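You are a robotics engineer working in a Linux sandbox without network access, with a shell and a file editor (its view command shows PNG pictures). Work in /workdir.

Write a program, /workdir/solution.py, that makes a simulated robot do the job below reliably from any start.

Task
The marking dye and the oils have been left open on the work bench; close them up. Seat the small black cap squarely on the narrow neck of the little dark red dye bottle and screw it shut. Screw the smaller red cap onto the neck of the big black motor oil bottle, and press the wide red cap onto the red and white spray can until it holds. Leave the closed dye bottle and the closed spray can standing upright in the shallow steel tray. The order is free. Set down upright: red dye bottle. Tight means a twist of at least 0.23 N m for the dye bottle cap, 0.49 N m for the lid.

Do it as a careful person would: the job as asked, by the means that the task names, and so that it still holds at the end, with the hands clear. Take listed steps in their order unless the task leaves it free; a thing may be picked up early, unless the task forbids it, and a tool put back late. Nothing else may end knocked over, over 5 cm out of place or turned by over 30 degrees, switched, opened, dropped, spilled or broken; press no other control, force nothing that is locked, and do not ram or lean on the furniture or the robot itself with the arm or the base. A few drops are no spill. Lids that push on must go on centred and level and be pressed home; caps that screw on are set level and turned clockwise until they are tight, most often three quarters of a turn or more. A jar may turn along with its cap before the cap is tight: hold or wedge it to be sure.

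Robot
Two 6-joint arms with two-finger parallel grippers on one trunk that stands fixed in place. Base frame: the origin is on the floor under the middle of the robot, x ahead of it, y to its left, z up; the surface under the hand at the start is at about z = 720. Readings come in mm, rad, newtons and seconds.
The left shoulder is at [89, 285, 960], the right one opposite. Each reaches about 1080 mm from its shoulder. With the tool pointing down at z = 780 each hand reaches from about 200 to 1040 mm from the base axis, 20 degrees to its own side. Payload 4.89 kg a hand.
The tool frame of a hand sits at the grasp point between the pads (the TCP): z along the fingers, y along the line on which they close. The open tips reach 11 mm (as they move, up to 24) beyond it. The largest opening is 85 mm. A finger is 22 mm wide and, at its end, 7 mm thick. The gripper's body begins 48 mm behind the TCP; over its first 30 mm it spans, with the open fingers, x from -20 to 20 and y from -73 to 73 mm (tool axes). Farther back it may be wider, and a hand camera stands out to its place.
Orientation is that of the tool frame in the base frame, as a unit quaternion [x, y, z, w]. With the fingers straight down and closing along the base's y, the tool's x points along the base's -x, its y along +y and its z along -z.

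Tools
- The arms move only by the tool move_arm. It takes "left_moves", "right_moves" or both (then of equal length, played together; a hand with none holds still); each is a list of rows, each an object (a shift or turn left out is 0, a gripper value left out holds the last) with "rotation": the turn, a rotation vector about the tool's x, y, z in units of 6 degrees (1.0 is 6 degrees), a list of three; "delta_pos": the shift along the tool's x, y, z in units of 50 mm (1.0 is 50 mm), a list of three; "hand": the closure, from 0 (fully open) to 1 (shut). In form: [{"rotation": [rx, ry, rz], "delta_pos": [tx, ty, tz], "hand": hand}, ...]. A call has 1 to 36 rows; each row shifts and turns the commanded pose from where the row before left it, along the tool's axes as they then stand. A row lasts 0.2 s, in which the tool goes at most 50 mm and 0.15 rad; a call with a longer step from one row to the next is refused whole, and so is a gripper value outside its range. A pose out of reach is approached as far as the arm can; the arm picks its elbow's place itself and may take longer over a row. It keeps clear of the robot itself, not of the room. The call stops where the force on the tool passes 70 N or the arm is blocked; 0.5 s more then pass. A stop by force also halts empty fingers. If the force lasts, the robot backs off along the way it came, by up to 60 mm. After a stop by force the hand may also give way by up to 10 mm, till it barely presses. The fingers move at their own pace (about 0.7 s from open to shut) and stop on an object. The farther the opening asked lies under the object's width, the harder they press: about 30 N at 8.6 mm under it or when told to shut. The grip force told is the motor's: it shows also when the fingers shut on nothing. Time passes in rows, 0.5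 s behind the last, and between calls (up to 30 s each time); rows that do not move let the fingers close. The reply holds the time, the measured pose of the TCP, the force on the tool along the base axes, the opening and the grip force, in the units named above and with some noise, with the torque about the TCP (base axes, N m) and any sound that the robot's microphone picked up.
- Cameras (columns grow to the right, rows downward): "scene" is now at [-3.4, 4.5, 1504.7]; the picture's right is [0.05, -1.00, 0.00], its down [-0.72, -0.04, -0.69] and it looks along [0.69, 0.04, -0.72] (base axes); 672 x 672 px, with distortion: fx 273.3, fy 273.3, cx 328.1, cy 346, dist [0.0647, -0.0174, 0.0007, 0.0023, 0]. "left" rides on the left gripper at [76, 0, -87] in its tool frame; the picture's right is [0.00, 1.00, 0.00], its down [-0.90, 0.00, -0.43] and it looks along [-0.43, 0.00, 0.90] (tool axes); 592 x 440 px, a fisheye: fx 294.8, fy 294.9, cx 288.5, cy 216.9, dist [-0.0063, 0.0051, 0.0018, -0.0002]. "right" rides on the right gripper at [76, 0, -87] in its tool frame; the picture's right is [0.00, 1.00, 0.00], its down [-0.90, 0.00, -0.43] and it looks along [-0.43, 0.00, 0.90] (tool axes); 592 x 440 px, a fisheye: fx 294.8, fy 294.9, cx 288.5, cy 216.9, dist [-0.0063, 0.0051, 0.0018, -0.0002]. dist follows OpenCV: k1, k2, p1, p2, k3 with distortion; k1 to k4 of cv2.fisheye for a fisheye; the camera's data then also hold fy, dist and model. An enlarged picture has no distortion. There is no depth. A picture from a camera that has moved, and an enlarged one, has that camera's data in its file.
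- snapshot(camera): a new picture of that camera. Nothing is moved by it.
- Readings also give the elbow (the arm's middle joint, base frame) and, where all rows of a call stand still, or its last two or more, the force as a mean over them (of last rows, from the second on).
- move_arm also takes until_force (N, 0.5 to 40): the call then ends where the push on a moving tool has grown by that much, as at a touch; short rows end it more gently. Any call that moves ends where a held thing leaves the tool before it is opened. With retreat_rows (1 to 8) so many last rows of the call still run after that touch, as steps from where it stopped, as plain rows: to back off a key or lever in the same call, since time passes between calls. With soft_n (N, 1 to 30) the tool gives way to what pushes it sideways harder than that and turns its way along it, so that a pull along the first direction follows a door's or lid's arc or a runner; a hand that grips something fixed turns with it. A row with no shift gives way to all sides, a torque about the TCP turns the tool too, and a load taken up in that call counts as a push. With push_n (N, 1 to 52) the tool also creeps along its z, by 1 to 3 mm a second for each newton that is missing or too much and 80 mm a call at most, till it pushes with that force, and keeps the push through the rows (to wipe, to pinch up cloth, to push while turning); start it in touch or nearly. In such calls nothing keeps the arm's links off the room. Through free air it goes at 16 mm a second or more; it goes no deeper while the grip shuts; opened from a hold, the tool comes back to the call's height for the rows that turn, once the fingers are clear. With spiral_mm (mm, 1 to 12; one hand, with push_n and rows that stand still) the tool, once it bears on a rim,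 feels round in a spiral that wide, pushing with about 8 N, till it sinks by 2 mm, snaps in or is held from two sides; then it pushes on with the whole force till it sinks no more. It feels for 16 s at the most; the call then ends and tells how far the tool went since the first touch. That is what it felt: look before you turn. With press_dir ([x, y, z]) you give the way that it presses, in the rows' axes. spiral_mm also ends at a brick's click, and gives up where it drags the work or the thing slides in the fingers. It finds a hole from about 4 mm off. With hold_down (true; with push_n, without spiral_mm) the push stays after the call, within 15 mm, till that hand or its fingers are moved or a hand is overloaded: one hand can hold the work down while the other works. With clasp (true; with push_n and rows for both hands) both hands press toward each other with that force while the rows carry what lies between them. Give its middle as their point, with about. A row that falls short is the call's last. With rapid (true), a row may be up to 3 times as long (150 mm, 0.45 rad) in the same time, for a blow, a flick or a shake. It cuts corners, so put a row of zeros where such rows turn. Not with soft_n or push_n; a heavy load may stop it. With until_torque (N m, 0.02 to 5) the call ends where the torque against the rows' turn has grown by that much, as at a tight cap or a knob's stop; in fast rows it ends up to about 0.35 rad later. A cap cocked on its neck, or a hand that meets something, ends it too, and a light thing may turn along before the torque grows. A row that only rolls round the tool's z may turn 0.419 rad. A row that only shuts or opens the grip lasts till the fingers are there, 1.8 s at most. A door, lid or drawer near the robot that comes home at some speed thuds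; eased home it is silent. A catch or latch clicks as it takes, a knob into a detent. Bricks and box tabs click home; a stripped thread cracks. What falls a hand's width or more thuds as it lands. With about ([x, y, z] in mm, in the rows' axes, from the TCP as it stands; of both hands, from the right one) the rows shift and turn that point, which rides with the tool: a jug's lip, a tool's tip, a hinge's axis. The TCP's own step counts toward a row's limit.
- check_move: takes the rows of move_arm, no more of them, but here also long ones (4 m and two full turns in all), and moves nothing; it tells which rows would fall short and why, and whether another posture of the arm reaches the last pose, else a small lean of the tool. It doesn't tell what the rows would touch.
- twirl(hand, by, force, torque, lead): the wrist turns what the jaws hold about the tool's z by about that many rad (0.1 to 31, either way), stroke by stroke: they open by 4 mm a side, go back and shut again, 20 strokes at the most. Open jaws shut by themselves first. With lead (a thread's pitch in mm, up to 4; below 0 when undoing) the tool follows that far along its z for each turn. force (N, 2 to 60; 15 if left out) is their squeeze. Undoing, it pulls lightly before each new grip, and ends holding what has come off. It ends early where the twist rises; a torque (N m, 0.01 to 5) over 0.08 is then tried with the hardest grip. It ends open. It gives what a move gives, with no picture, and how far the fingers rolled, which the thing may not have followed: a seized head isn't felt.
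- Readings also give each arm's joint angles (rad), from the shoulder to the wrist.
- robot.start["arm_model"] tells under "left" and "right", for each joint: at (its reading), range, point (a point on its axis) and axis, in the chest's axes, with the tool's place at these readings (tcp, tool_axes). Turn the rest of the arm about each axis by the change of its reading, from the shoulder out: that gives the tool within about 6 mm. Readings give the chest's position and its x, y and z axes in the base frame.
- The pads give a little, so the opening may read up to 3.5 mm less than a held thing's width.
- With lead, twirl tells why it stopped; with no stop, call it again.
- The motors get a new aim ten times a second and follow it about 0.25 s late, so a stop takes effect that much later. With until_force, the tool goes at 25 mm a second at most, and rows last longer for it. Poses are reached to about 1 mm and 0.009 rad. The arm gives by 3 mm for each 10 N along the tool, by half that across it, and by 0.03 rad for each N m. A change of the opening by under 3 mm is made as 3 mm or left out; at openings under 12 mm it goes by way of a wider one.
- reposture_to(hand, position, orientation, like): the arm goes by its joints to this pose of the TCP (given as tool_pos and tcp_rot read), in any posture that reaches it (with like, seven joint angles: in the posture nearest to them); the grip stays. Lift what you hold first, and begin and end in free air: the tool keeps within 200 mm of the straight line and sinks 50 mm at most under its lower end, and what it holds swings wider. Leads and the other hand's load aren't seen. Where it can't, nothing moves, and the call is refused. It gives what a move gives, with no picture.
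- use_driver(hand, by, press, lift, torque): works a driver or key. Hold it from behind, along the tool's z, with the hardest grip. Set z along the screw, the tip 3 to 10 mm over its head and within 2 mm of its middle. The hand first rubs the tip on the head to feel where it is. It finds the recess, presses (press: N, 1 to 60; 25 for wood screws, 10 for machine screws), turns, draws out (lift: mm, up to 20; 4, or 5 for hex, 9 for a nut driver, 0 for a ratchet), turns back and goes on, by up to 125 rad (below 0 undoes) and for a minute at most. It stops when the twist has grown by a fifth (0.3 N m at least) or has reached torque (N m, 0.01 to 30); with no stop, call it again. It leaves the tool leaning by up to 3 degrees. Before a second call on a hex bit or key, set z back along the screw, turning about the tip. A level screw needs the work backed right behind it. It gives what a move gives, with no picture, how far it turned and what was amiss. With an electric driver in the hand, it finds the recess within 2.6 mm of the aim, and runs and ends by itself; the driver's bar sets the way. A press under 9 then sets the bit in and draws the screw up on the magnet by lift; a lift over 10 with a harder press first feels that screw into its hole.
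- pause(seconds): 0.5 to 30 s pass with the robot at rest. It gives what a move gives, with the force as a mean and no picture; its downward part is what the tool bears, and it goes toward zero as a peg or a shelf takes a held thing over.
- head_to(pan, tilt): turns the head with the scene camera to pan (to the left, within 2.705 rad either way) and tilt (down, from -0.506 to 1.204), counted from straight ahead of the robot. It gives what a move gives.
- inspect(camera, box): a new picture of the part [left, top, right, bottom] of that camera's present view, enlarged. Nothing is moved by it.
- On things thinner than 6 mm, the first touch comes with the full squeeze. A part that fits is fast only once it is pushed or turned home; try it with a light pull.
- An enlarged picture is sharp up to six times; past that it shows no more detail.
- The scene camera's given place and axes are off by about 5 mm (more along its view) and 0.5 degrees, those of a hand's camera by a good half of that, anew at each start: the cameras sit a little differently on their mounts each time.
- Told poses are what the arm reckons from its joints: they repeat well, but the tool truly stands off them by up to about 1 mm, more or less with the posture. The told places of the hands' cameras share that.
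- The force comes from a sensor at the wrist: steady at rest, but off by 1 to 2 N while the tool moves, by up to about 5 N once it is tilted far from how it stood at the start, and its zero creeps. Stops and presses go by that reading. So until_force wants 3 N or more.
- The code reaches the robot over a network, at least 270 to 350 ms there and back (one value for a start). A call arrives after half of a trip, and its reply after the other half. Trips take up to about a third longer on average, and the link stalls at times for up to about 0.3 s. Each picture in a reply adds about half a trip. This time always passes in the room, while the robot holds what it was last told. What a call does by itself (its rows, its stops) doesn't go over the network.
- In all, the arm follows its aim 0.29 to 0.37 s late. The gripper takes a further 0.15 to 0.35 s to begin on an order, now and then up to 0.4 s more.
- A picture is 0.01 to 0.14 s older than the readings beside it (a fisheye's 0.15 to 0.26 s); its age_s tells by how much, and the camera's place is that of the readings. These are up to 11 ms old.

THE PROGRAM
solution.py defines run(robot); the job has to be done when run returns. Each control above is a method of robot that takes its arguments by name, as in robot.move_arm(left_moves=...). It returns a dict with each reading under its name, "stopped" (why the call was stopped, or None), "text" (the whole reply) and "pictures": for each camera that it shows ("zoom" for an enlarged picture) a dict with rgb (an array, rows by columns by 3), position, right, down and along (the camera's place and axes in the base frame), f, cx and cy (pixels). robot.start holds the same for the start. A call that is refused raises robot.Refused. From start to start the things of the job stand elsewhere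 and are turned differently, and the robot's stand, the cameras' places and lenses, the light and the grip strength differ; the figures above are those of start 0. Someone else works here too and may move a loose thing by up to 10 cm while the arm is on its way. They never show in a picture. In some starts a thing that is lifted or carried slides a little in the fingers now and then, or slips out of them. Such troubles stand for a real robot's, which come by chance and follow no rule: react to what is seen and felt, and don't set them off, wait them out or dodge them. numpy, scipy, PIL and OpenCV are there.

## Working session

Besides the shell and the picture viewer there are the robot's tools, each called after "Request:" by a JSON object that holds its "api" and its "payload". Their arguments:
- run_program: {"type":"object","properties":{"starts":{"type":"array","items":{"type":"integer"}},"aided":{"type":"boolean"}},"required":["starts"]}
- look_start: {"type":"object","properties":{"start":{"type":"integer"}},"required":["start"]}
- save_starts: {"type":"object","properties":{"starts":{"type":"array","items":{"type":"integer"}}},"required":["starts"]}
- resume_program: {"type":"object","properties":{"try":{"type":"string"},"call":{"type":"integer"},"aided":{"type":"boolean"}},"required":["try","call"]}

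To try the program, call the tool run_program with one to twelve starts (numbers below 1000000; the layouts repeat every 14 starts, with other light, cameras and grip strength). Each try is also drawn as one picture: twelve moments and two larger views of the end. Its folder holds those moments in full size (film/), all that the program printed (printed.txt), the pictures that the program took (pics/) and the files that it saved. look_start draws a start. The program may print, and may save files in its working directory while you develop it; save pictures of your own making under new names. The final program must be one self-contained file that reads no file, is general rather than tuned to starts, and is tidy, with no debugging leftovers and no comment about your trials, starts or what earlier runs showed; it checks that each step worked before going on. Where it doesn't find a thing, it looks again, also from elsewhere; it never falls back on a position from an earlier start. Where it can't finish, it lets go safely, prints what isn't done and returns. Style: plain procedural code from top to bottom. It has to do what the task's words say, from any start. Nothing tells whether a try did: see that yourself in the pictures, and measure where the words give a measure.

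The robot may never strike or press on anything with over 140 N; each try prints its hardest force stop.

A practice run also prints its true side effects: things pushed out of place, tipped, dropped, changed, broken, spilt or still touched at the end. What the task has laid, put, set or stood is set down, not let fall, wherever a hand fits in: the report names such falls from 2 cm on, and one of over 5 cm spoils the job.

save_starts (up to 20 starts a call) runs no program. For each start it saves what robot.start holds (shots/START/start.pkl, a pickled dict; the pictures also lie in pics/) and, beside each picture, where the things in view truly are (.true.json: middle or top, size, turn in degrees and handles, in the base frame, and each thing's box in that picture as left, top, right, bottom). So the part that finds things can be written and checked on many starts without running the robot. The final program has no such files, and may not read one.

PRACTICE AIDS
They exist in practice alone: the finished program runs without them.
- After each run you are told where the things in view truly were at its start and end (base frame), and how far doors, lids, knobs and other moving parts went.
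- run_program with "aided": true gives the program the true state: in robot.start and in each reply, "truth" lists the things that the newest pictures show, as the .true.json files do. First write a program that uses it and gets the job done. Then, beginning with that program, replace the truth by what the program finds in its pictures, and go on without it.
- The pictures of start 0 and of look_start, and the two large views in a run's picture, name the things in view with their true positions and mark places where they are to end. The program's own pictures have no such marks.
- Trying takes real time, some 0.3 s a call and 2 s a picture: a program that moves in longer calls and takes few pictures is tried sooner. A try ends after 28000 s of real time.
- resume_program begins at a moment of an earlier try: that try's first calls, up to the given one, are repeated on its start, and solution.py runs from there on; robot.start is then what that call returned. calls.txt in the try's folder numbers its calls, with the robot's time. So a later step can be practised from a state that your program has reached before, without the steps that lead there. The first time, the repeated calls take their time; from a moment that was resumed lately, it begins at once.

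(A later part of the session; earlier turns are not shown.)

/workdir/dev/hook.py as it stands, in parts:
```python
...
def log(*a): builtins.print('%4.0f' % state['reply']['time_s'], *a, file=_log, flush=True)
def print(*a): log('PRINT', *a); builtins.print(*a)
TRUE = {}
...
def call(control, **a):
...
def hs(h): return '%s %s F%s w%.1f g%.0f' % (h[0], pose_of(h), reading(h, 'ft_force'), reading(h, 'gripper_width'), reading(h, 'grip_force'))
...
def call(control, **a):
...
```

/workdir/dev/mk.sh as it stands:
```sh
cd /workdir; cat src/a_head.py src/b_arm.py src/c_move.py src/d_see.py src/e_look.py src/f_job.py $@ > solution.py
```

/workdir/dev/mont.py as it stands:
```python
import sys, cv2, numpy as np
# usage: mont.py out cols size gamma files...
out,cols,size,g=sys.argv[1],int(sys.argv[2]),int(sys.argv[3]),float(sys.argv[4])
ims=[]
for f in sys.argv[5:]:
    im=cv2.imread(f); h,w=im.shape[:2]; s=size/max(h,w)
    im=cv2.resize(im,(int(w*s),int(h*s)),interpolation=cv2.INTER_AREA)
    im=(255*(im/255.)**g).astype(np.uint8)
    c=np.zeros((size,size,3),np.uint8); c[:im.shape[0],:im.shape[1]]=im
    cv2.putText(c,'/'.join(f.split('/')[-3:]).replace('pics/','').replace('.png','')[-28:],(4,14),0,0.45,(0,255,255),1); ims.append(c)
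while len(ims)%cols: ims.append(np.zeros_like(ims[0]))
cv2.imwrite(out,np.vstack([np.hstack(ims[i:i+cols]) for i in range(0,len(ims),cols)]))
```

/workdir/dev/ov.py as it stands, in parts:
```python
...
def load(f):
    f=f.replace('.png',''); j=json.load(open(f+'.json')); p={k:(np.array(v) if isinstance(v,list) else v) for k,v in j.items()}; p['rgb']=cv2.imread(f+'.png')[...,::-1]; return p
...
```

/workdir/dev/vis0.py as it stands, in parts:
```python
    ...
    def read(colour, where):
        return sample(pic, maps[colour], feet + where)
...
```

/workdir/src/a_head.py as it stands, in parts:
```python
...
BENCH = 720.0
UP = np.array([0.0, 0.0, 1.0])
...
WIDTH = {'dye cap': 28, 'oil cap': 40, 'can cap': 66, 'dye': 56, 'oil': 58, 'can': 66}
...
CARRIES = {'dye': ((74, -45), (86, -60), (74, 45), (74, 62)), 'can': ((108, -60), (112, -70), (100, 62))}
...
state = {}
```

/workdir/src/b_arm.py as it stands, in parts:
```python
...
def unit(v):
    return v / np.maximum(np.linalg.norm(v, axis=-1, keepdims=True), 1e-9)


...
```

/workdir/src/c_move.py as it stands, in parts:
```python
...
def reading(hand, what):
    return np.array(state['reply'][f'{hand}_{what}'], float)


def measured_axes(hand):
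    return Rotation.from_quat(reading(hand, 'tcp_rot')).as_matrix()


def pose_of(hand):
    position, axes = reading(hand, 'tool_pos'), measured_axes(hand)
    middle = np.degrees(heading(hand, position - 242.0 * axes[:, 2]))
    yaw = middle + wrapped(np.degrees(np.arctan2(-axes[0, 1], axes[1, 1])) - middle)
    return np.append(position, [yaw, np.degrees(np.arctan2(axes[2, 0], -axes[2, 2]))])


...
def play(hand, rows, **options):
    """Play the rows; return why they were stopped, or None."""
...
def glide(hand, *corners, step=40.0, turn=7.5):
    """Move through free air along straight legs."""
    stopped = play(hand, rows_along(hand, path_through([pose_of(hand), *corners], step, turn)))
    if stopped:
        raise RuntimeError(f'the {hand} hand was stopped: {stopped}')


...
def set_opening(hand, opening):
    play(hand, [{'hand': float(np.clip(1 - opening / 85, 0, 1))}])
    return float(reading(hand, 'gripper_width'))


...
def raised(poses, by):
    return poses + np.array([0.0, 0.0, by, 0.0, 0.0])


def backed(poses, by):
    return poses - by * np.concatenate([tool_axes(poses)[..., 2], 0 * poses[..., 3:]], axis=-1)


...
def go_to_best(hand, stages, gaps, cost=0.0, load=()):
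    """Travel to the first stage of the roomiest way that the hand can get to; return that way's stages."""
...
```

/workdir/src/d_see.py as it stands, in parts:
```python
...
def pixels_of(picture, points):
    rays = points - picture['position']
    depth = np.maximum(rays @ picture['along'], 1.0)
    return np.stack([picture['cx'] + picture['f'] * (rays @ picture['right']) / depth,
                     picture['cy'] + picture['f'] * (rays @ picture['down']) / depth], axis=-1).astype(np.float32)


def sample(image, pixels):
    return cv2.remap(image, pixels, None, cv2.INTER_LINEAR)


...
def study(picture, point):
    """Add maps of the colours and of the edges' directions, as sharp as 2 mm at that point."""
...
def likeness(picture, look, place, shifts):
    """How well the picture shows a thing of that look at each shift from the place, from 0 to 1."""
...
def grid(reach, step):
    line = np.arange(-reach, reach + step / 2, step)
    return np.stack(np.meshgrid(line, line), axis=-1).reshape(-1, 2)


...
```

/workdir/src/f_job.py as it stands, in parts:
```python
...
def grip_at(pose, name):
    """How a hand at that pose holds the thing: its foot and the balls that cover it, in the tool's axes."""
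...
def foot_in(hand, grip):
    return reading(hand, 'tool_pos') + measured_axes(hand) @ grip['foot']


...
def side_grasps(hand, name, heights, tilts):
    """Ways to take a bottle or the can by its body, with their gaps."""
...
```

```bash
cd /workdir; cat runs/027_start32/log.txt; tail -40 runs/026_start32/log.txt | cut -c1-220; ls runs/026_start32 runs/027_start32 runs/027_start32/pics | head -50
```

```text
 444 p r [ 409.8 -272.6  831.2   79.8  -60. ] F[ 2.2 -4.1  0.2] w65.6 g30 T [3.  1.6 4.1] [411.0, -266.0, 801.0] 0 [411.0, -266.0, 873.0] None
 446 m r [ 409.8 -272.3  841.    79.8  -60. ] F[ 2.2 -3.1 -3.4] w65.6 g30 T [2.4 1.7 3.4] [411.0, -266.0, 811.0] 0 [411.0, -266.0, 883.0] None
 447 m r [ 409.8 -272.1  851.4   79.8  -60. ] F[ 1.9 -3.  -3.3] w65.6 g30 T [2.2 1.3 3.1] [411.0, -266.0, 821.0] 0 [411.0, -266.0, 893.0] None
 449 m r [ 409.9 -272.7  861.6   79.7  -60. ] F[ 1.8 -2.7 -0.6] w65.6 g29 T [2.8 1.1 3.2] [412.0, -263.0, 801.0] 0 [412.0, -263.0, 873.0] None
 451 m r [ 409.6 -272.6  871.    79.7  -60. ] F[ 2.7 -2.7 -4. ] w65.6 g29 T [2.7 1.9 3.9] [411.0, -262.0, 810.0] 0 [411.0, -262.0, 882.0] None
 453 m r [ 409.8 -272.5  881.4   79.8  -59.9] F[ 2.5 -2.5 -4. ] w64.9 g30 T [2.6 1.5 3.9] [413.0, -262.0, 802.0] 1 [412.0, -262.0, 874.0] None
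 454 m r [ 409.8 -272.4  890.7   79.8  -59.9] F[ 2.5 -3.1 -3.3] w64.9 g29 T [2.3 1.8 3.7] [413.0, -262.0, 811.0] 1 [411.0, -261.0, 883.0] None
 456 m r [ 409.9 -273.   900.5   79.8  -59.9] F[ 2.  -3.4 -4.4] w64.9 g29 T [3.8 1.2 3.4] [413.0, -263.0, 821.0] 1 [412.0, -262.0, 893.0] None
 457 m r [ 409.7 -272.7  910.8   79.8  -59.9] F[ 2.4 -3.3 -3.3] w64.9 g29 T [2.4 1.6 3.7] [413.0, -262.0, 831.0] 1 [411.0, -262.0, 903.0] None
 458 m r [ 409.5 -272.3  920.3   79.8  -59.9] F[ 3.  -3.  -4.1] w64.9 g30 T [3.2 2.1 4.4] [413.0, -262.0, 841.0] 1 [411.0, -261.0, 913.0] None
 460 m r [ 409.4 -272.5  930.9   79.8  -59.9] F[ 2.6 -3.1 -3.7] w64.9 g30 T [2.6 1.8 4. ] [413.0, -262.0, 851.0] 1 [411.0, -261.0, 924.0] None
 461 m r [ 409.1 -272.9  940.7   79.8  -59.9] F[ 3.1 -3.  -4.3] w64.9 g29 T [3.4 2.  4.5] [412.0, -263.0, 861.0] 1 [411.0, -262.0, 933.0] None
 463 m r [ 409.2 -272.9  950.6   79.8  -59.9] F[ 2.4 -2.8 -3.8] w64.9 g29 T [2.8 1.6 3.6] [412.0, -263.0, 871.0] 1 [411.0, -262.0, 943.0] None
 659 PRINT stand_in_tray: the can is not where it was
 659 == stand_in_tray can False closed can 0.00
 703 survey closed oil 0.63, closed can 0.03, closed can* 0.17, closed dye 0.68, closed can 0.00, closed can* 0.06, tray 0.76, closed can 0.03, closed can* 0.05, closed can 0.05, closed can* 0.14, closed can 0.00, closed
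 717 locate l dye [380.6 251.8   0. ] err [ 0.6 -0.2] z962 closed dye 0.93, closed dye 0.92
 727 confirm closed dye 0.58
 731 feel False l [380.5 252.5 876.3   9.8  -0.1] F[ 0.1 -0.4  1.1] w42.5 g0 short 0.9
 735 grip dye cap True l [380.4 252.4 876.4   9.8  -0.1] F[ 0.8 -1.   0.7] w27.5 g30
 747 feel False r [386.5 248.2 809.1 -40.2  79.8] F[ 3.  -1.7 -0.4] w84.7 g0 short 1.1
 751 grip dye True r [386.1 247.9 808.5 -40.2  80.4] F[ 1.4 -2.1 -1.6] w54.7 g30
 757 roll 100 False
 767 grip dye cap True l [380.1 252.7 876.3   9.9   0.2] F[ 1.6 -0.1  0. ] w27.5 g30
 772 roll 100 False
 782 grip dye cap True l [380.7 252.4 877.   10.    0.2] F[ 0.2 -0.6  0.8] w27.5 g30
 785 roll 50 True
 797 twist 0.34 dye slack 0.01 stroke 100.0 l [380.8 252.4 876.3 -55.3   0.3] F[ 0.2 -0.4  1.4] w27.5 g30
 811 == screw_tight dye True 
 855 survey closed oil 0.63, closed can 0.03, closed can* 0.17, closed dye 0.70, closed can 0.00, closed can* 0.06, tray 0.75, closed can 0.03, closed can* 0.05, closed can 0.04, closed can* 0.17, closed can 0.00, closed
 861 tray [864. 236.   1.] err [1. 2.] tray* 0.85
 877 locate l dye [381.  252.3   0. ] err [0.  0.3] z962 closed dye 0.92, closed dye 0.92
 890 confirm closed dye 0.53
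 895 feel False l [377.1 249.7 799.5  29.8 -45.3] F[-0.3  1.8  0.7] w84.7 g0 short 0.7
 898 grip dye True l [377.  249.7 799.6  29.8 -45.3] F[-0.2  1.6  0.7] w54.7 g30
 902 grip dye True l [376.7 249.4 919.9  29.8 -45.3] F[ 0.4  1.7 -2.2] w54.7 g30
 910 grip dye True l [917.6 236.6 922.9  30.1 -45.4] F[ 0.3  2.3 -2.2] w54.4 g28
 918 feel True l [917.1 235.8 804.   29.9 -45.4] F[0.4 1.2 0.8] w54.4 g28 short 29.4
 922 confirm closed dye 0.59
 930 tray [864. 235.   1.] err [1. 1.] tray* 0.75
 930 == stand_in_tray dye True 
 974 survey closed oil 0.64, closed can 0.03, closed can* 0.19, closed can 0.00, closed can* 0.06, closed can 0.03, closed can* 0.06, closed can 0.04, closed can* 0.17, closed can 0.00, closed can* 0.16, closed can 0.03,
 987 locate r oil [ 376.4 -145.    96. ] err [0.4 0. ] z1045 closed oil 0.82, closed oil 0.83
 993 confirm closed oil 0.58
 998 feel False r [ 377.  -145.4  953.   139.9   -0. ] F[-1.  -0.7  0.5] w54.1 g0 short 0.7
1001 grip oil cap True r [ 377.  -145.3  952.6  139.9   -0. ] F[-0.1 -0.3 -0.1] w39.1 g30
1013 feel False l [ 373.1 -108.8  840.5  -83.8  -65.3] F[ 1.6 -3.6  0.4] w84.7 g0 short 0.8
1017 grip oil True l [ 373.  -109.2  840.6  -84.   -65.3] F[ 1.3 -3.2  3.2] w56.8 g30
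1034 roll 247 True
1053 twist 0.80 oil slack 0.03 stroke 280.0 r [ 375.7 -143.8  950.  -128.7    0.1] F[-0.7 -2.9  3.2] w39.1 g30
1068 == screw_tight oil True 
1076 PRINT Not done: stand the spray can in the tray
1076 END {'dye': ([921.0, 238.0, 793.0], 0), 'tray': ([863.0, 234.0, 731.0], 0), 'oil': ([376.0, -146.0, 831.0], 0), 'can': ([399.0, -259.0, 801.0], 0), 'can cap': ([689.0, -212.0, 764.0], 90), 'oil cap': ([376.0, -146.0
runs/026_start32:
calls.txt
film
film.png
log.txt
pics
printed.txt
solution.py

runs/027_start32:
calls.txt
film
film.png
log.txt
printed.txt
solution.pyls: cannot access 'runs/027_start32/pics': No such file or directory
```

```bash
cd /workdir; sed -n 245,275p runs/026_start32/calls.txt | cut -c1-200; grep -h "SLID" runs/02[3-6]*/log.txt | cut -c1-160 | grep -v " cap " | head -40
```

```text
245 420.4 s inspect
246 421.1 s check_move
247 427.3 s move_arm
248 427.7 s inspect
249 429.0 s check_move
250 429.4 s check_move
251 429.8 s check_move
252 435.0 s move_arm
253 435.4 s inspect
254 439.8 s move_arm
255 442.6 s move_arm
256 444.1 s pause
257 446.7 s move_arm
258 448.2 s pause
259 450.4 s move_arm
260 452.5 s move_arm
261 453.6 s move_arm
262 454.9 s move_arm
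263 455.3 s check_move
264 459.5 s move_arm
265 459.9 s inspect
266 460.8 s inspect
267 462.4 s move_arm
268 462.8 s check_move
269 463.2 s check_move
270 465.9 s move_arm
271 466.2 s inspect
272 467.0 s check_move
273 469.6 s move_arm
274 470.8 s move_arm
275 471.2 s check_move
2036 SLID can [ 7.9 -0.4 -0.5] tilt 4 l [ 794.1  252.2 1131.3    5.   -59.9] F[ 0.1 -1.1 -4. ] w65.1 g32
1723 SLID can [8.8 0.3 5.7] tilt 0 l [ 917.2  232.3 1033.3   29.7  -59.8] F[ 0.6  2.4 -2.1] w65.3 g29
1923 SLID dye [ 4.9 -0.1  3.4] tilt 2 l [801.8 233.3 923.3  29.9 -45.2] F[ 0.7  1.9 -2.7] w54.1 g27
1932 SLID dye [3.8 0.8 3.1] tilt 3 l [802.6 233.9 815.2  29.8 -45.1] F[ 0.2  1.2 -2.2] w54.1 g27
1928 SLID dye [3.4 0.3 3.1] tilt 2 l [ 401.5 -256.6  919.    50.1  -44.7] F[ 1.1 -2.6 -1. ] w53.8 g41
1938 SLID dye [ 3.3 -0.7  2.1] tilt 4 l [ 987.8  187.2 1018.8   34.8  -45.2] F[ 1.2 -0.5 -0.4] w53.8 g42
 447 SLID can [101.3  13.1  64.9] tilt 0 r [ 409.5 -272.3  951.3   79.7  -59.9] F[ 2.  -2.5 -0.4] w32.6 g2
```

```bash
cd /workdir; grep -E "touch|pull|grip .* cap" runs/026_start32/log.txt | cut -c1-150 | head -60; python dev/sum.py runs/025_* runs/026_* | cut -c1-260 | grep -v "^    "
```

```text
 158 grip can cap True r [ 273.7 -140.3  763.8   40.3   -7.1] F[-0.1 -1.   0.8] w62.6 g9
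 162 grip can cap True r [ 273.2 -140.4  833.9   40.3   -7.1] F[-0.5 -1.4 -0.3] w62.6 g9
 189 grip can cap True r [ 409.9 -267.1  940.    59.9   -7.3] F[-0.3 -0.9  0.1] w61.9 g7
 195 touch can [ 0.4 -0.1  4.8] tilt 1
 207 pull True 2.5 r [ 410.3 -266.9  898.    59.9   -6.8] F[ 0.4 -1.6  0.1] w64.9 g29
 244 grip oil cap True l [ 264.4   -0.5  746.  -170.    -0.2] F[ 0.4 -0.1  1.3] w38.8 g30
 248 grip oil cap True l [ 264.    -0.   815.8 -170.     0. ] F[ 0.5 -0.5  0. ] w38.8 g30
 274 grip oil cap True l [ 377.7 -147.9  983.2 -170.     0. ] F[0.6 0.  0.3] w38.8 g29
 277 touch oil [ 1.  -2.9 15.6] tilt 0
 282 pull False 0.6 l [ 377.9 -147.9  973.4 -170.    -0.1] F[ 1.  -0.2 -0.3] w38.8 g29
 288 grip oil cap True l [ 376.9 -144.8  972.2 -170.    -0.1] F[0.9 0.  0.3] w38.8 g29
 292 touch oil [0.1 0.1 0.2] tilt 0
 331 grip dye cap True l [ 294.2  100.5  745.3 -180.3    0.1] F[ 0.1 -0.4  0.3] w27.5 g30
 335 grip dye cap True l [ 294.6  100.5  814.8 -180.3    0.1] F[ 0.4 -0.1  0.1] w27.5 g29
 360 grip dye cap True l [378.4 249.2 897.5 160.1   0.2] F[ 0.6 -0.5  0.6] w27.5 g30
 363 touch dye [-1.1 -2.7  7.1] tilt 0
 368 pull False 1.0 l [378.7 249.3 888.7 160.1   0.2] F[ 0.3  0.1 -0.4] w27.5 g30
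 374 grip dye cap True l [380.5 251.5 888.6 160.1   0.2] F[ 0.9 -0.5 -0.4] w27.5 g30
 378 touch dye [ 0.2 -0.5 -0.6] tilt 0
 384 pull True 1.6 l [380.5 251.7 876.7 160.1   0.2] F[ 0.6 -0.3  0.1] w27.5 g30
 735 grip dye cap True l [380.4 252.4 876.4   9.8  -0.1] F[ 0.8 -1.   0.7] w27.5 g30
 767 grip dye cap True l [380.1 252.7 876.3   9.9   0.2] F[ 1.6 -0.1  0. ] w27.5 g30
 782 grip dye cap True l [380.7 252.4 877.   10.    0.2] F[ 0.2 -0.6  0.8] w27.5 g30
1001 grip oil cap True r [ 377.  -145.3  952.6  139.9   -0. ] F[-0.1 -0.3 -0.1] w39.1 g30
025_start31 t 2297 err1.3 tw 0.36 pulls (4.0) (2.8) low l:oil cap* 0.51; c:oil cap 0.46; s:tray 0.49; t:tray* 0.56
025_start32 t 1951 err0.7 tw 0.37 pulls (3.2) (1.1) (1.5) (1.1) (1.1) (2.3) low l:can* 0.53; c:closed dye 0.44; s:closed dye 0.67; t:tray* 0.66
025_start37 t 1924 err1.7 tw 0.34 pulls (3.3) (1.5) (1.2) (1.2) (3.1) low l:can 0.55; c:closed can 0.35; s:closed dye 0.70; t:tray* 0.56
025_start40 t 1969 err1.0 tw 0.40 pulls (4.1) (2.8) low l:can* 0.60; c:closed dye 0.54; s:closed can 0.69; t:tray* 0.57
025_start41 t 1834 err0.9 tw pulls (3.0) (1.0) low l:can* 0.57; c:closed can 0.27; s:oil 0.70; t:tray* 0.66
025_start42 t 1965 err0.9 tw 0.36 pulls (3.3) (1.0) (1.0) (2.3) low l:can* 0.65; c:closed dye 0.51; s:closed dye 0.60; t:tray* 0.58
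026_start32 t 1076 err0.7 tw 0.34 0.80 pulls c5 (2.5) o16 o0 d7 (1.0) d-1 (1.6) low l:can* 0.53; c:closed dye 0.53; s:closed can 0.00; t:tray* 0.75
```

```bash
cd /workdir; cat > dev/x2.py <<'EOF'
def run(robot):
    state.update(robot=robot, reply=robot.start, places={}, closed=set(), stowed=set(), bare=[], held=None)
    h = 'right'; P = []
    state['lenses'] = {h: call('snapshot', camera=h)['pictures'][h]}
    def rep(tag):
        t = TRUE.get('can', {}); c = TRUE.get('can cap', {})
        log(tag, hs(h), t.get('centre'), t.get('tilt'), c.get('centre'), state['reply'].get('stopped'))
    def shot():
        p = dict(call('inspect', camera=h, box=[76, 0, 516, 440])['pictures']['zoom'])
        p['tool'] = (reading(h, 'tool_pos'), measured_axes(h)); p['true'] = dict(TRUE); P.append(p)
    call('pause', seconds=0.6); rep('p'); shot()
    for k in range(8):
        play(h, [{'delta_pos': (measured_axes(h)[2] * 5 / 50).tolist()}] * 3); rep('m'); shot()
    pickle.dump(P, open('p.pkl', 'wb'))
    for s in (0.6, 2.0):
        out = []
        for k in range(8):
            call('pause', seconds=s); out.append(reading('left', 'ft_force')[2])
        log(s, *out)
    for s in (0.6, 2.0):
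        out = []
        for k in range(8):
            play('left', [{'delta_pos': [0, 0, 0.03 * (-1) ** k]}] * 4)
            call('pause', seconds=s); out.append(reading('left', 'ft_force')[2])
        log('moved', s, *out)
EOF
sh dev/mk.sh dev/hook.py dev/x2.py
```

```text
(no output)
```

Request:
{"api": "resume_program", "payload": {"try": "runs/026_start32", "call": 255, "aided": true}}

```text
start 32: the program ran to its end; ended at 562 s after 67 calls; force stops 0; side effects: lubricant is still touched; picture: runs/028_start32/film.png
truly, at the start (base frame, mm): marking dye bottle middle [380.0, 252.0, 789.0], turned 131.0 degrees; steel parts tray middle [863.0, 234.0, 731.0], turned 1.0 degrees; motor oil bottle middle [377.0, -145.0, 831.0], turned 96.0 degrees; penetrating oil can middle [410.0, -267.0, 801.0], turned 86.0 degrees; worn dressing stone middle [865.0, 525.0, 1059.0], turned -65.0 degrees; bench scale middle [574.0, 190.0, 729.0], turned -90.0 degrees; long tee wrench middle [853.0, 454.0, 790.0], turned -104.0 degrees; worn dressing stone middle [880.0, 600.0, 1055.0], turned -100.0 degrees; bench scale tare button middle [488.0, 135.0, 739.0], slid to -0.0 (shut 0.0, open 2.0); middle tee wrench middle [930.0, 444.0, 805.0], turned -52.0 degrees; worn dressing stone middle [965.0, 555.0, 1057.0], turned -55.0 degrees; wire brush middle [599.0, 15.0, 740.0], turned 0.0 degrees; grease tin lid middle [865.0, 612.0, 926.0], turned -90.0 degrees; steel tee bracket middle [615.0, -330.0, 757.0], turned -86.0 degrees
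truly, at the end (base frame, mm): marking dye bottle middle [380.0, 252.0, 789.0], turned 131.0 degrees; steel parts tray middle [863.0, 234.0, 731.0], turned 1.0 degrees; motor oil bottle middle [376.0, -145.0, 831.0], turned 96.0 degrees; penetrating oil can middle [410.0, -266.0, 920.0], turned 87.0 degrees; lid middle [410.0, -266.0, 992.0], turned -64.0 degrees; lid middle [376.0, -145.0, 938.0], turned -90.0 degrees; steel tee bracket middle [615.0, -330.0, 757.0], turned -86.0 degrees; pliers middle [616.0, -73.0, 728.0], turned 5.0 degrees; feed slide switch middle [75.0, 591.0, 1105.0], turned to 0.0 degrees (shut 0.0, open 90.0); steel pipe foot middle [740.0, -200.0, 759.0], turned -90.0 degrees; steel base plate middle [745.0, -335.0, 736.0], turned -93.0 degrees; dye bottle cap middle [380.0, 252.0, 858.0], turned -109.0 degrees; wire brush middle [599.0, 15.0, 740.0], turned 0.0 degrees; earth magnet middle [748.0, -476.0, 755.0], turned -115.0 degrees
truly, parts that move: bench scale tare button slides from 0 (shut) to 2 (open) mm: -0 at the start, -0 to -0 on the way, -0 at the end; feed slide switch turns from 0 (shut) to 90 (open) degrees: 0 at the start, 0 to 0 on the way, 0 at the end
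```

```bash
cd /workdir; cat runs/028_start32/log.txt; python dev/mont.py dev/a.png 5 330 0.8 $(ls runs/028_start32/pics/*zoom.png)
```

```text
 445 p r [ 409.8 -272.6  831.2   79.8  -60. ] F[ 2.5 -3.8 -0.1] w65.6 g30 [411.0, -266.0, 801.0] 0 [411.0, -266.0, 873.0] None
 447 m r [ 409.4 -273.3  845.8   79.8  -60. ] F[ 2.3 -2.5 -3.9] w65.6 g30 [410.0, -267.0, 815.0] 0 [410.0, -267.0, 888.0] None
 449 m r [ 409.6 -272.6  861.6   79.8  -60. ] F[ 2.6 -3.5 -3.4] w65.6 g30 [410.0, -266.0, 831.0] 0 [410.0, -266.0, 903.0] None
 451 m r [ 409.3 -272.3  876.    79.8  -60. ] F[ 2.3 -3.3 -4.4] w65.6 g30 [410.0, -266.0, 846.0] 0 [410.0, -266.0, 918.0] None
 454 m r [ 409.1 -272.3  890.5   79.8  -60. ] F[ 1.9 -2.7 -4.5] w65.6 g30 [410.0, -266.0, 860.0] 0 [410.0, -266.0, 932.0] None
 456 m r [ 409.8 -272.2  906.    79.8  -60. ] F[ 2.3 -2.8 -4.1] w65.6 g30 [411.0, -266.0, 876.0] 0 [411.0, -266.0, 948.0] None
 458 m r [ 409.7 -272.4  920.6   79.8  -60. ] F[ 3.1 -3.1 -4.1] w65.6 g29 [411.0, -266.0, 890.0] 0 [411.0, -266.0, 962.0] None
 460 m r [ 409.4 -272.7  935.6   79.8  -60. ] F[ 3.  -3.6 -3.7] w65.6 g30 [410.0, -266.0, 905.0] 0 [410.0, -266.0, 977.0] None
 462 m r [ 409.5 -272.5  950.5   79.8  -60. ] F[ 2.8 -3.  -4. ] w65.6 g29 [410.0, -266.0, 920.0] 0 [410.0, -266.0, 992.0] None
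 475 0.6 0.1 0.0 -0.1 -0.1 0.0 0.0 -0.1 0.2
 498 2.0 0.0 -0.1 0.0 -0.3 0.1 -0.2 -0.1 -0.2
 524 moved 0.6 0.3 -0.1 0.6 0.1 0.9 -0.7 0.9 -0.1
 561 moved 2.0 0.2 -0.4 0.6 -0.2 0.3 -0.5 0.3 0.1
```

View /workdir/dev/a.png

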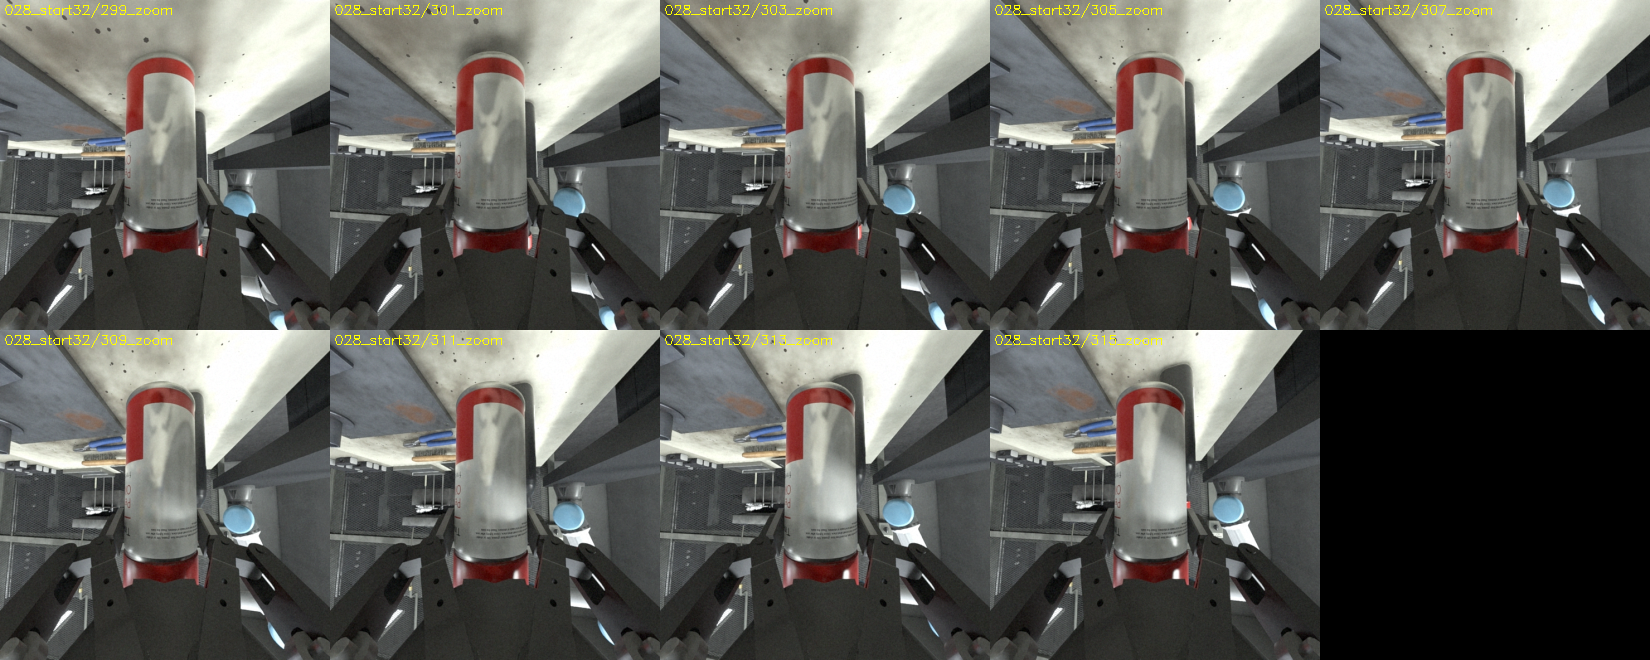

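```bash
cd /workdir; grep -n -E " 89[0-9]\.[0-9] s" runs/026_start32/calls.txt; cat > dev/x3.py <<'EOF'
def run(robot):
    state.update(robot=robot, reply=robot.start, places={}, closed={'can', 'dye', 'oil'}, stowed=set(), bare=[], held=None)
    h = 'right' if reading('right', 'gripper_width') < 80 else 'left'; P = []
    name = 'can' if h == 'right' else 'dye'
    state['lenses'] = {h: call('snapshot', camera=h)['pictures'][h]}
    state['places'][name] = np.array([*TRUE[name]['centre'][:2], 0.0])
    def series():
        p0 = pose_of(h); grip = grip_at(p0, name)
        for s in (0, 8, 16, 28, 40):
            set_opening(h, 85); glide(h, raised(p0, s), step=15.0); set_opening(h, 0 if s < 20 else WIDTH[name] + 1)
            p = dict(call('inspect', camera=h, box=[76, 0, 516, 440])['pictures']['zoom'])
            P.append(dict(p, foot=foot_in(h, grip), s=s, name=name, tilt=p0[4], tcp=reading(h, 'tool_pos')))
        set_opening(h, 85); glide(h, backed(pose_of(h), 70))
    series()
    for height, tilt in CARRIES[name][1:]:
        try:
            stages, gaps = side_grasps(h, name, [height], [tilt])
            state['places'].update({k: np.array([*t['centre'][:2], t['yaw']]) for k, t in TRUE.items() if k in ('oil', 'can', 'dye')})
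            stages, gaps = side_grasps(h, name, [height], [tilt])
            stages = go_to_best(h, stages, gaps); glide(h, stages[-1], step=15.0); series()
        except RuntimeError as e: log(e)
    pickle.dump(P, open('p.pkl', 'wb'))
EOF
sh dev/mk.sh dev/hook.py dev/x3.py
```

```text
540:540 890.0 s inspect
541:541 894.6 s move_arm
542:542 897.0 s move_arm
543:543 898.4 s pause
```

Request:
{"api": "resume_program", "payload": {"try": "runs/026_start32", "call": 255, "aided": true}}

```text
start 32: the program ran to its end; ended at 558 s after 77 calls; force stops 0; side effects: none; picture: runs/029_start32/film.png
truly, at the start (base frame, mm): marking dye bottle middle [380.0, 252.0, 789.0], turned 131.0 degrees; steel parts tray middle [863.0, 234.0, 731.0], turned 1.0 degrees; motor oil bottle middle [377.0, -145.0, 831.0], turned 96.0 degrees; penetrating oil can middle [410.0, -267.0, 801.0], turned 86.0 degrees; worn dressing stone middle [865.0, 525.0, 1059.0], turned -65.0 degrees; bench scale middle [574.0, 190.0, 729.0], turned -90.0 degrees; long tee wrench middle [853.0, 454.0, 790.0], turned -104.0 degrees; worn dressing stone middle [880.0, 600.0, 1055.0], turned -100.0 degrees; bench scale tare button middle [488.0, 135.0, 739.0], slid to -0.0 (shut 0.0, open 2.0); middle tee wrench middle [930.0, 444.0, 805.0], turned -52.0 degrees; worn dressing stone middle [965.0, 555.0, 1057.0], turned -55.0 degrees; wire brush middle [599.0, 15.0, 740.0], turned 0.0 degrees; grease tin lid middle [865.0, 612.0, 926.0], turned -90.0 degrees; steel tee bracket middle [615.0, -330.0, 757.0], turned -86.0 degrees
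truly, at the end (base frame, mm): marking dye bottle middle [380.0, 252.0, 789.0], turned 131.0 degrees; steel parts tray middle [863.0, 234.0, 731.0], turned 1.0 degrees; motor oil bottle middle [376.0, -145.0, 831.0], turned 96.0 degrees; penetrating oil can middle [411.0, -265.0, 801.0], turned 86.0 degrees; lid middle [411.0, -265.0, 873.0], turned -64.0 degrees; lid middle [376.0, -145.0, 938.0], turned -90.0 degrees; steel tee bracket middle [615.0, -330.0, 757.0], turned -86.0 degrees; pliers middle [616.0, -73.0, 728.0], turned 5.0 degrees; steel base plate middle [745.0, -335.0, 736.0], turned -93.0 degrees; steel pipe foot middle [740.0, -200.0, 759.0], turned -90.0 degrees; earth magnet middle [748.0, -476.0, 755.0], turned -115.0 degrees; wire brush middle [599.0, 15.0, 740.0], turned 0.0 degrees; feed slide switch middle [75.0, 591.0, 1105.0], turned to 0.0 degrees (shut 0.0, open 90.0); dye bottle cap middle [380.0, 252.0, 858.0], turned -109.0 degrees; steel lug middle [860.0, -230.0, 735.0], turned -75.0 degrees
truly, parts that move: bench scale tare button slides from 0 (shut) to 2 (open) mm: -0 at the start, -0 to -0 on the way, -0 at the end; feed slide switch turns from 0 (shut) to 90 (open) degrees: 0 at the start, 0 to 0 on the way, 0 at the end
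```

Request:
{"api": "resume_program", "payload": {"try": "runs/026_start32", "call": 543, "aided": true}}

```text
start 32: the program ran to its end; ended at 1060 s after 104 calls; force stops 0; side effects: lubricant tipped; lubricant was dropped, not set down; picture: runs/030_start32/film.png
truly, at the start (base frame, mm): marking dye bottle middle [380.0, 252.0, 789.0], turned 131.0 degrees; steel parts tray middle [863.0, 234.0, 731.0], turned 1.0 degrees; motor oil bottle middle [377.0, -145.0, 831.0], turned 96.0 degrees; penetrating oil can middle [410.0, -267.0, 801.0], turned 86.0 degrees; worn dressing stone middle [865.0, 525.0, 1059.0], turned -65.0 degrees; bench scale middle [574.0, 190.0, 729.0], turned -90.0 degrees; long tee wrench middle [853.0, 454.0, 790.0], turned -104.0 degrees; worn dressing stone middle [880.0, 600.0, 1055.0], turned -100.0 degrees; bench scale tare button middle [488.0, 135.0, 739.0], slid to -0.0 (shut 0.0, open 2.0); middle tee wrench middle [930.0, 444.0, 805.0], turned -52.0 degrees; worn dressing stone middle [965.0, 555.0, 1057.0], turned -55.0 degrees; wire brush middle [599.0, 15.0, 740.0], turned 0.0 degrees; grease tin lid middle [865.0, 612.0, 926.0], turned -90.0 degrees; steel tee bracket middle [615.0, -330.0, 757.0], turned -86.0 degrees
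truly, at the end (base frame, mm): marking dye bottle middle [379.0, 251.0, 789.0], turned 131.0 degrees; steel parts tray middle [863.0, 234.0, 731.0], turned 1.0 degrees; motor oil bottle middle [376.0, -144.0, 831.0], turned 96.0 degrees; penetrating oil can middle [284.0, -222.0, 753.0], turned 81.0 degrees; dye bottle cap middle [379.0, 251.0, 856.0], turned -12.0 degrees; bench scale tare button middle [488.0, 135.0, 739.0], slid to -0.0 (shut 0.0, open 2.0); bench scale middle [574.0, 190.0, 729.0], turned -90.0 degrees; lid middle [376.0, -144.0, 938.0], turned -91.0 degrees; wire brush middle [599.0, 15.0, 740.0], turned 0.0 degrees; pliers middle [616.0, -73.0, 728.0], turned 5.0 degrees; steel tee bracket middle [615.0, -330.0, 757.0], turned -86.0 degrees
truly, parts that move: bench scale tare button slides from 0 (shut) to 2 (open) mm: -0 at the start, -0 to -0 on the way, -0 at the end
```

```bash
cd /workdir; cat runs/029_start32/log.txt runs/030_start32/log.txt | grep -v grip; python dev/mont.py dev/a.png 8 220 0.8 $(ls runs/029_start32/pics/*zoom.png runs/030_start32/pics/*zoom.png)
```

```text
(no output)
```

View /workdir/dev/a.png

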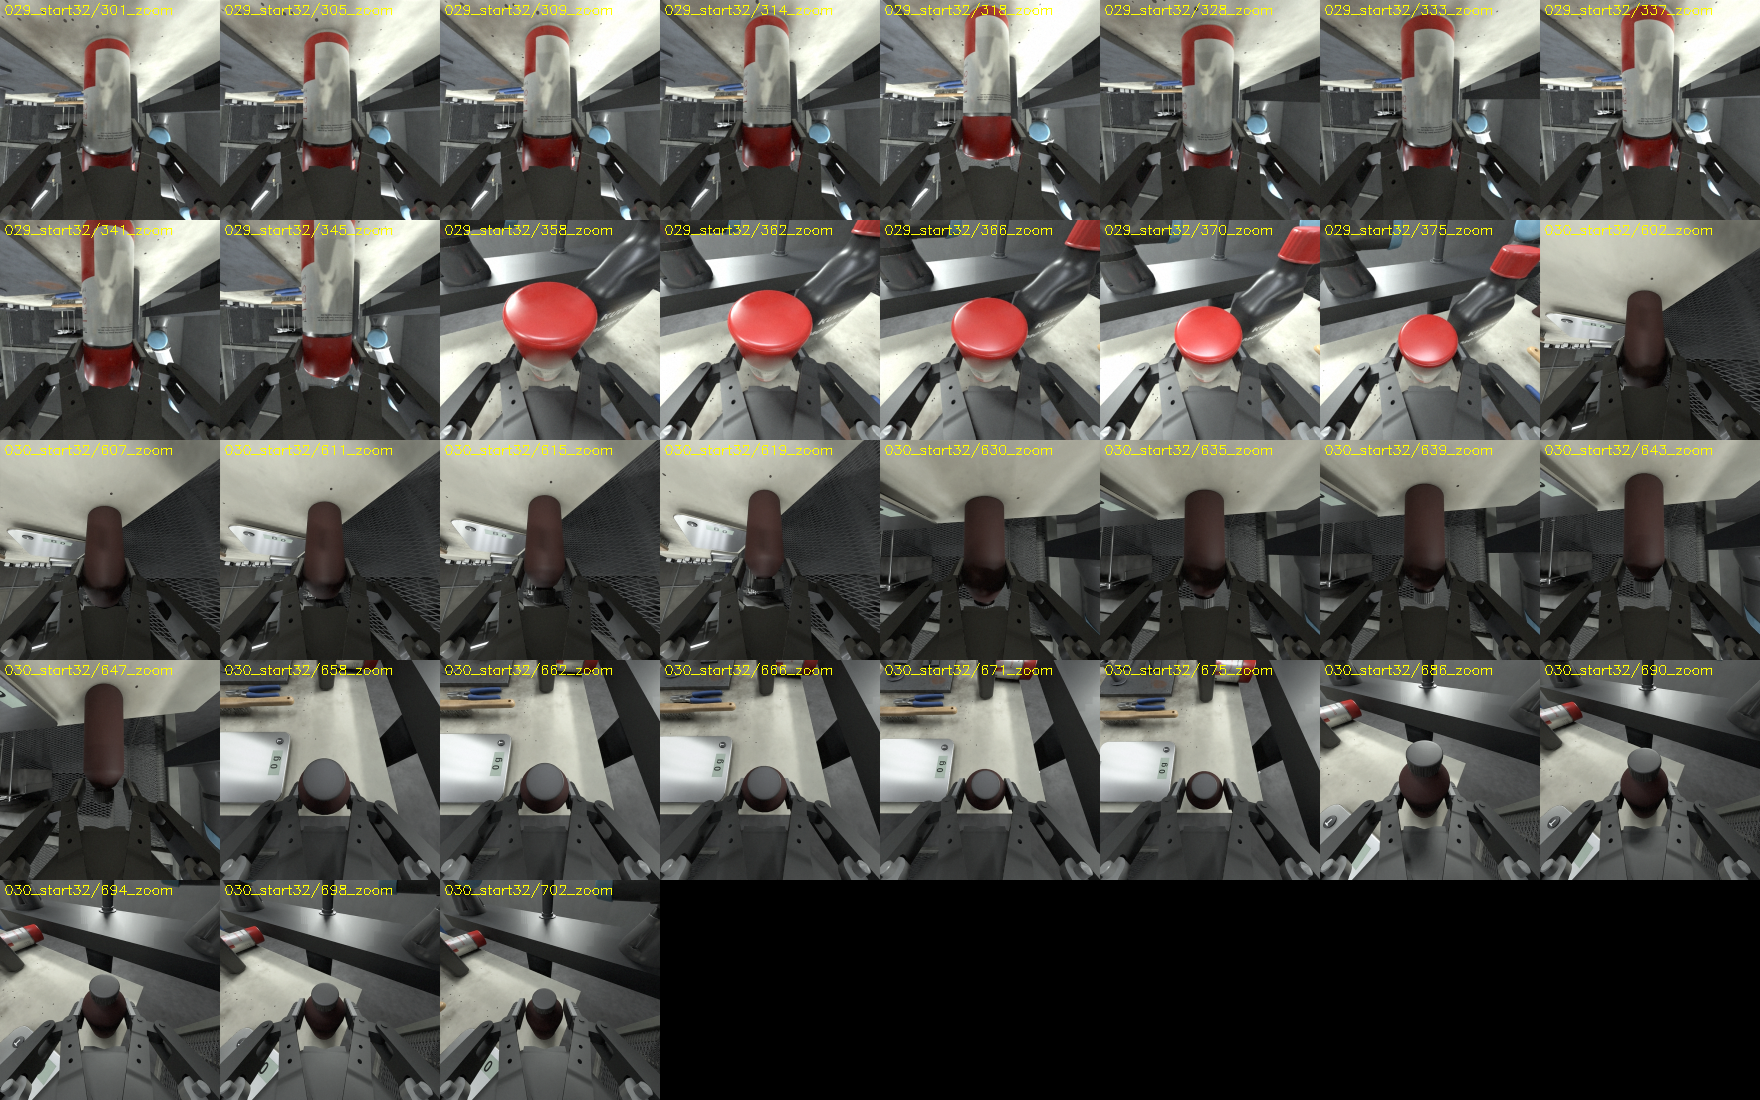

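```bash
cd /workdir; cat > dev/t7.py <<'EOF'
import pickle
exec(''.join(open(f).read() for f in ('src/a_head.py','src/b_arm.py','src/c_move.py','src/d_see.py')))
P = pickle.load(open('runs/029_start32/p.pkl','rb')) + pickle.load(open('runs/030_start32/p.pkl','rb'))
np.set_printoptions(precision=2, suppress=True, linewidth=200)
S = np.arange(-6, 61, 2)
for p in P:
    p = study(dict(p), p['foot'] + 80 * UP); out = []
    for look in (('closed can', 'can') if p['name'] == 'can' else ('closed dye',)):
        sc = np.array([likeness(dict(p, position=p['position'] + (s + BENCH - p['foot'][2]) * UP), look, np.array([*p['foot'][:2], 0.0]), grid(2, 1)).max() for s in S])
        out.append('%s %3d %.2f (at0 %.2f)' % (look, S[sc.argmax()], sc.max(), sc[3]))
    def strip(p, hs):
        near = unit((p['position'] - p['foot']) * [1, 1, 0]); side = np.cross(UP, near); r = WIDTH[p['name']] / 2
        pts = p['foot'] + hs[:, None, None] * UP + r * (np.cos(A)[:, None] * near + np.sin(A)[:, None] * side)
        return sample(p['reddish'], pixels_of(p, pts))
    A = np.linspace(-0.4, 0.4, 9); top = p['tcp'][2] - p['foot'][2] + 35
    if p['s'] == 0: ref = strip(p, np.arange(-10, top)); n = len(ref)
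    m = cv2.matchTemplate(strip(p, top + 6 - np.arange(n + 66)[::-1]), ref, cv2.TM_SQDIFF)[::-1, 0] / 9
    print(p['name'], '%4.0f %3d |' % (p['tilt'], p['s']), *out, '| strip', m.argmin() - 6, '%.1f at0 %.1f' % (m.min(), m[6]))
EOF
python dev/t7.py
```

```text
can  -60   0 | closed can  10 0.17 (at0 0.05) can   2 0.28 (at0 0.25) | strip 0 0.2 at0 0.2
can  -60   8 | closed can  24 0.24 (at0 0.06) can  10 0.24 (at0 0.21) | strip 8 7.3 at0 23.0
can  -60  16 | closed can  32 0.31 (at0 0.06) can  10 0.17 (at0 0.10) | strip 15 7.9 at0 42.6
can  -60  28 | closed can  30 0.36 (at0 0.03) can  30 0.24 (at0 0.10) | strip 27 7.4 at0 46.9
can  -60  40 | closed can  40 0.59 (at0 0.02) can  36 0.18 (at0 0.12) | strip 39 7.8 at0 67.0
can  -70   0 | closed can  10 0.14 (at0 0.09) can  -6 0.23 (at0 0.22) | strip 1 0.0 at0 2.9
can  -70   8 | closed can  14 0.21 (at0 0.07) can   8 0.22 (at0 0.18) | strip 9 6.0 at0 26.4
can  -70  16 | closed can  28 0.34 (at0 0.07) can  14 0.19 (at0 0.11) | strip 17 7.2 at0 44.9
can  -70  28 | closed can  34 0.35 (at0 0.06) can  20 0.12 (at0 0.07) | strip 27 13.1 at0 50.1
can  -70  40 | closed can  30 0.44 (at0 0.03) can   0 0.10 (at0 0.10) | strip 39 19.4 at0 72.6
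can   62   0 | closed can   2 0.32 (at0 0.17) can  -6 0.00 (at0 0.00) | strip 1 0.0 at0 0.0
can   62   8 | closed can  10 0.50 (at0 0.14) can  -6 0.00 (at0 0.00) | strip 13 0.3 at0 5.5
can   62  16 | closed can  20 0.53 (at0 0.09) can  -6 0.00 (at0 0.00) | strip 24 0.6 at0 14.3
can   62  28 | closed can  32 0.36 (at0 0.03) can  18 0.00 (at0 0.00) | strip 22 0.8 at0 11.5
can   62  40 | closed can  46 0.66 (at0 0.04) can  -6 0.04 (at0 0.00) | strip 39 0.4 at0 26.8
dye  -45   0 | closed dye  12 0.46 (at0 0.22) | strip 0 0.1 at0 0.1
dye  -45   8 | closed dye  16 0.62 (at0 0.22) | strip 8 1.5 at0 11.1
dye  -45  16 | closed dye  24 0.62 (at0 0.08) | strip 15 2.4 at0 23.3
dye  -45  28 | closed dye  30 0.57 (at0 0.05) | strip 27 5.6 at0 30.4
dye  -45  40 | closed dye  44 0.57 (at0 0.06) | strip 38 6.1 at0 37.0
dye  -60   0 | closed dye   2 0.58 (at0 0.56) | strip 0 0.2 at0 0.2
dye  -60   8 | closed dye   8 0.59 (at0 0.31) | strip 7 1.5 at0 13.3
dye  -60  16 | closed dye  16 0.63 (at0 0.15) | strip 14 2.2 at0 25.6
dye  -60  28 | closed dye  28 0.63 (at0 0.06) | strip 27 3.9 at0 36.6
dye  -60  40 | closed dye  42 0.57 (at0 0.06) | strip 37 5.7 at0 46.1
dye   45   0 | closed dye   2 0.46 (at0 0.45) | strip 1 0.0 at0 0.0
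dye   45   8 | closed dye  10 0.55 (at0 0.26) | strip 7 1.4 at0 4.8
dye   45  16 | closed dye  18 0.60 (at0 0.08) | strip 17 0.3 at0 14.1
dye   45  28 | closed dye  34 0.64 (at0 0.04) | strip 35 0.3 at0 31.7
dye   45  40 | closed dye  50 0.78 (at0 0.02) | strip 41 0.3 at0 37.5
dye   62   0 | closed dye  -6 0.47 (at0 0.43) | strip 0 0.0 at0 0.0
dye   62   8 | closed dye   2 0.50 (at0 0.44) | strip 2 4.1 at0 4.6
dye   62  16 | closed dye  12 0.52 (at0 0.20) | strip 3 5.2 at0 6.0
dye   62  28 | closed dye  26 0.52 (at0 0.10) | strip 30 8.8 at0 31.2
dye   62  40 | closed dye  38 0.56 (at0 0.09) | strip 31 9.1 at0 32.5
```

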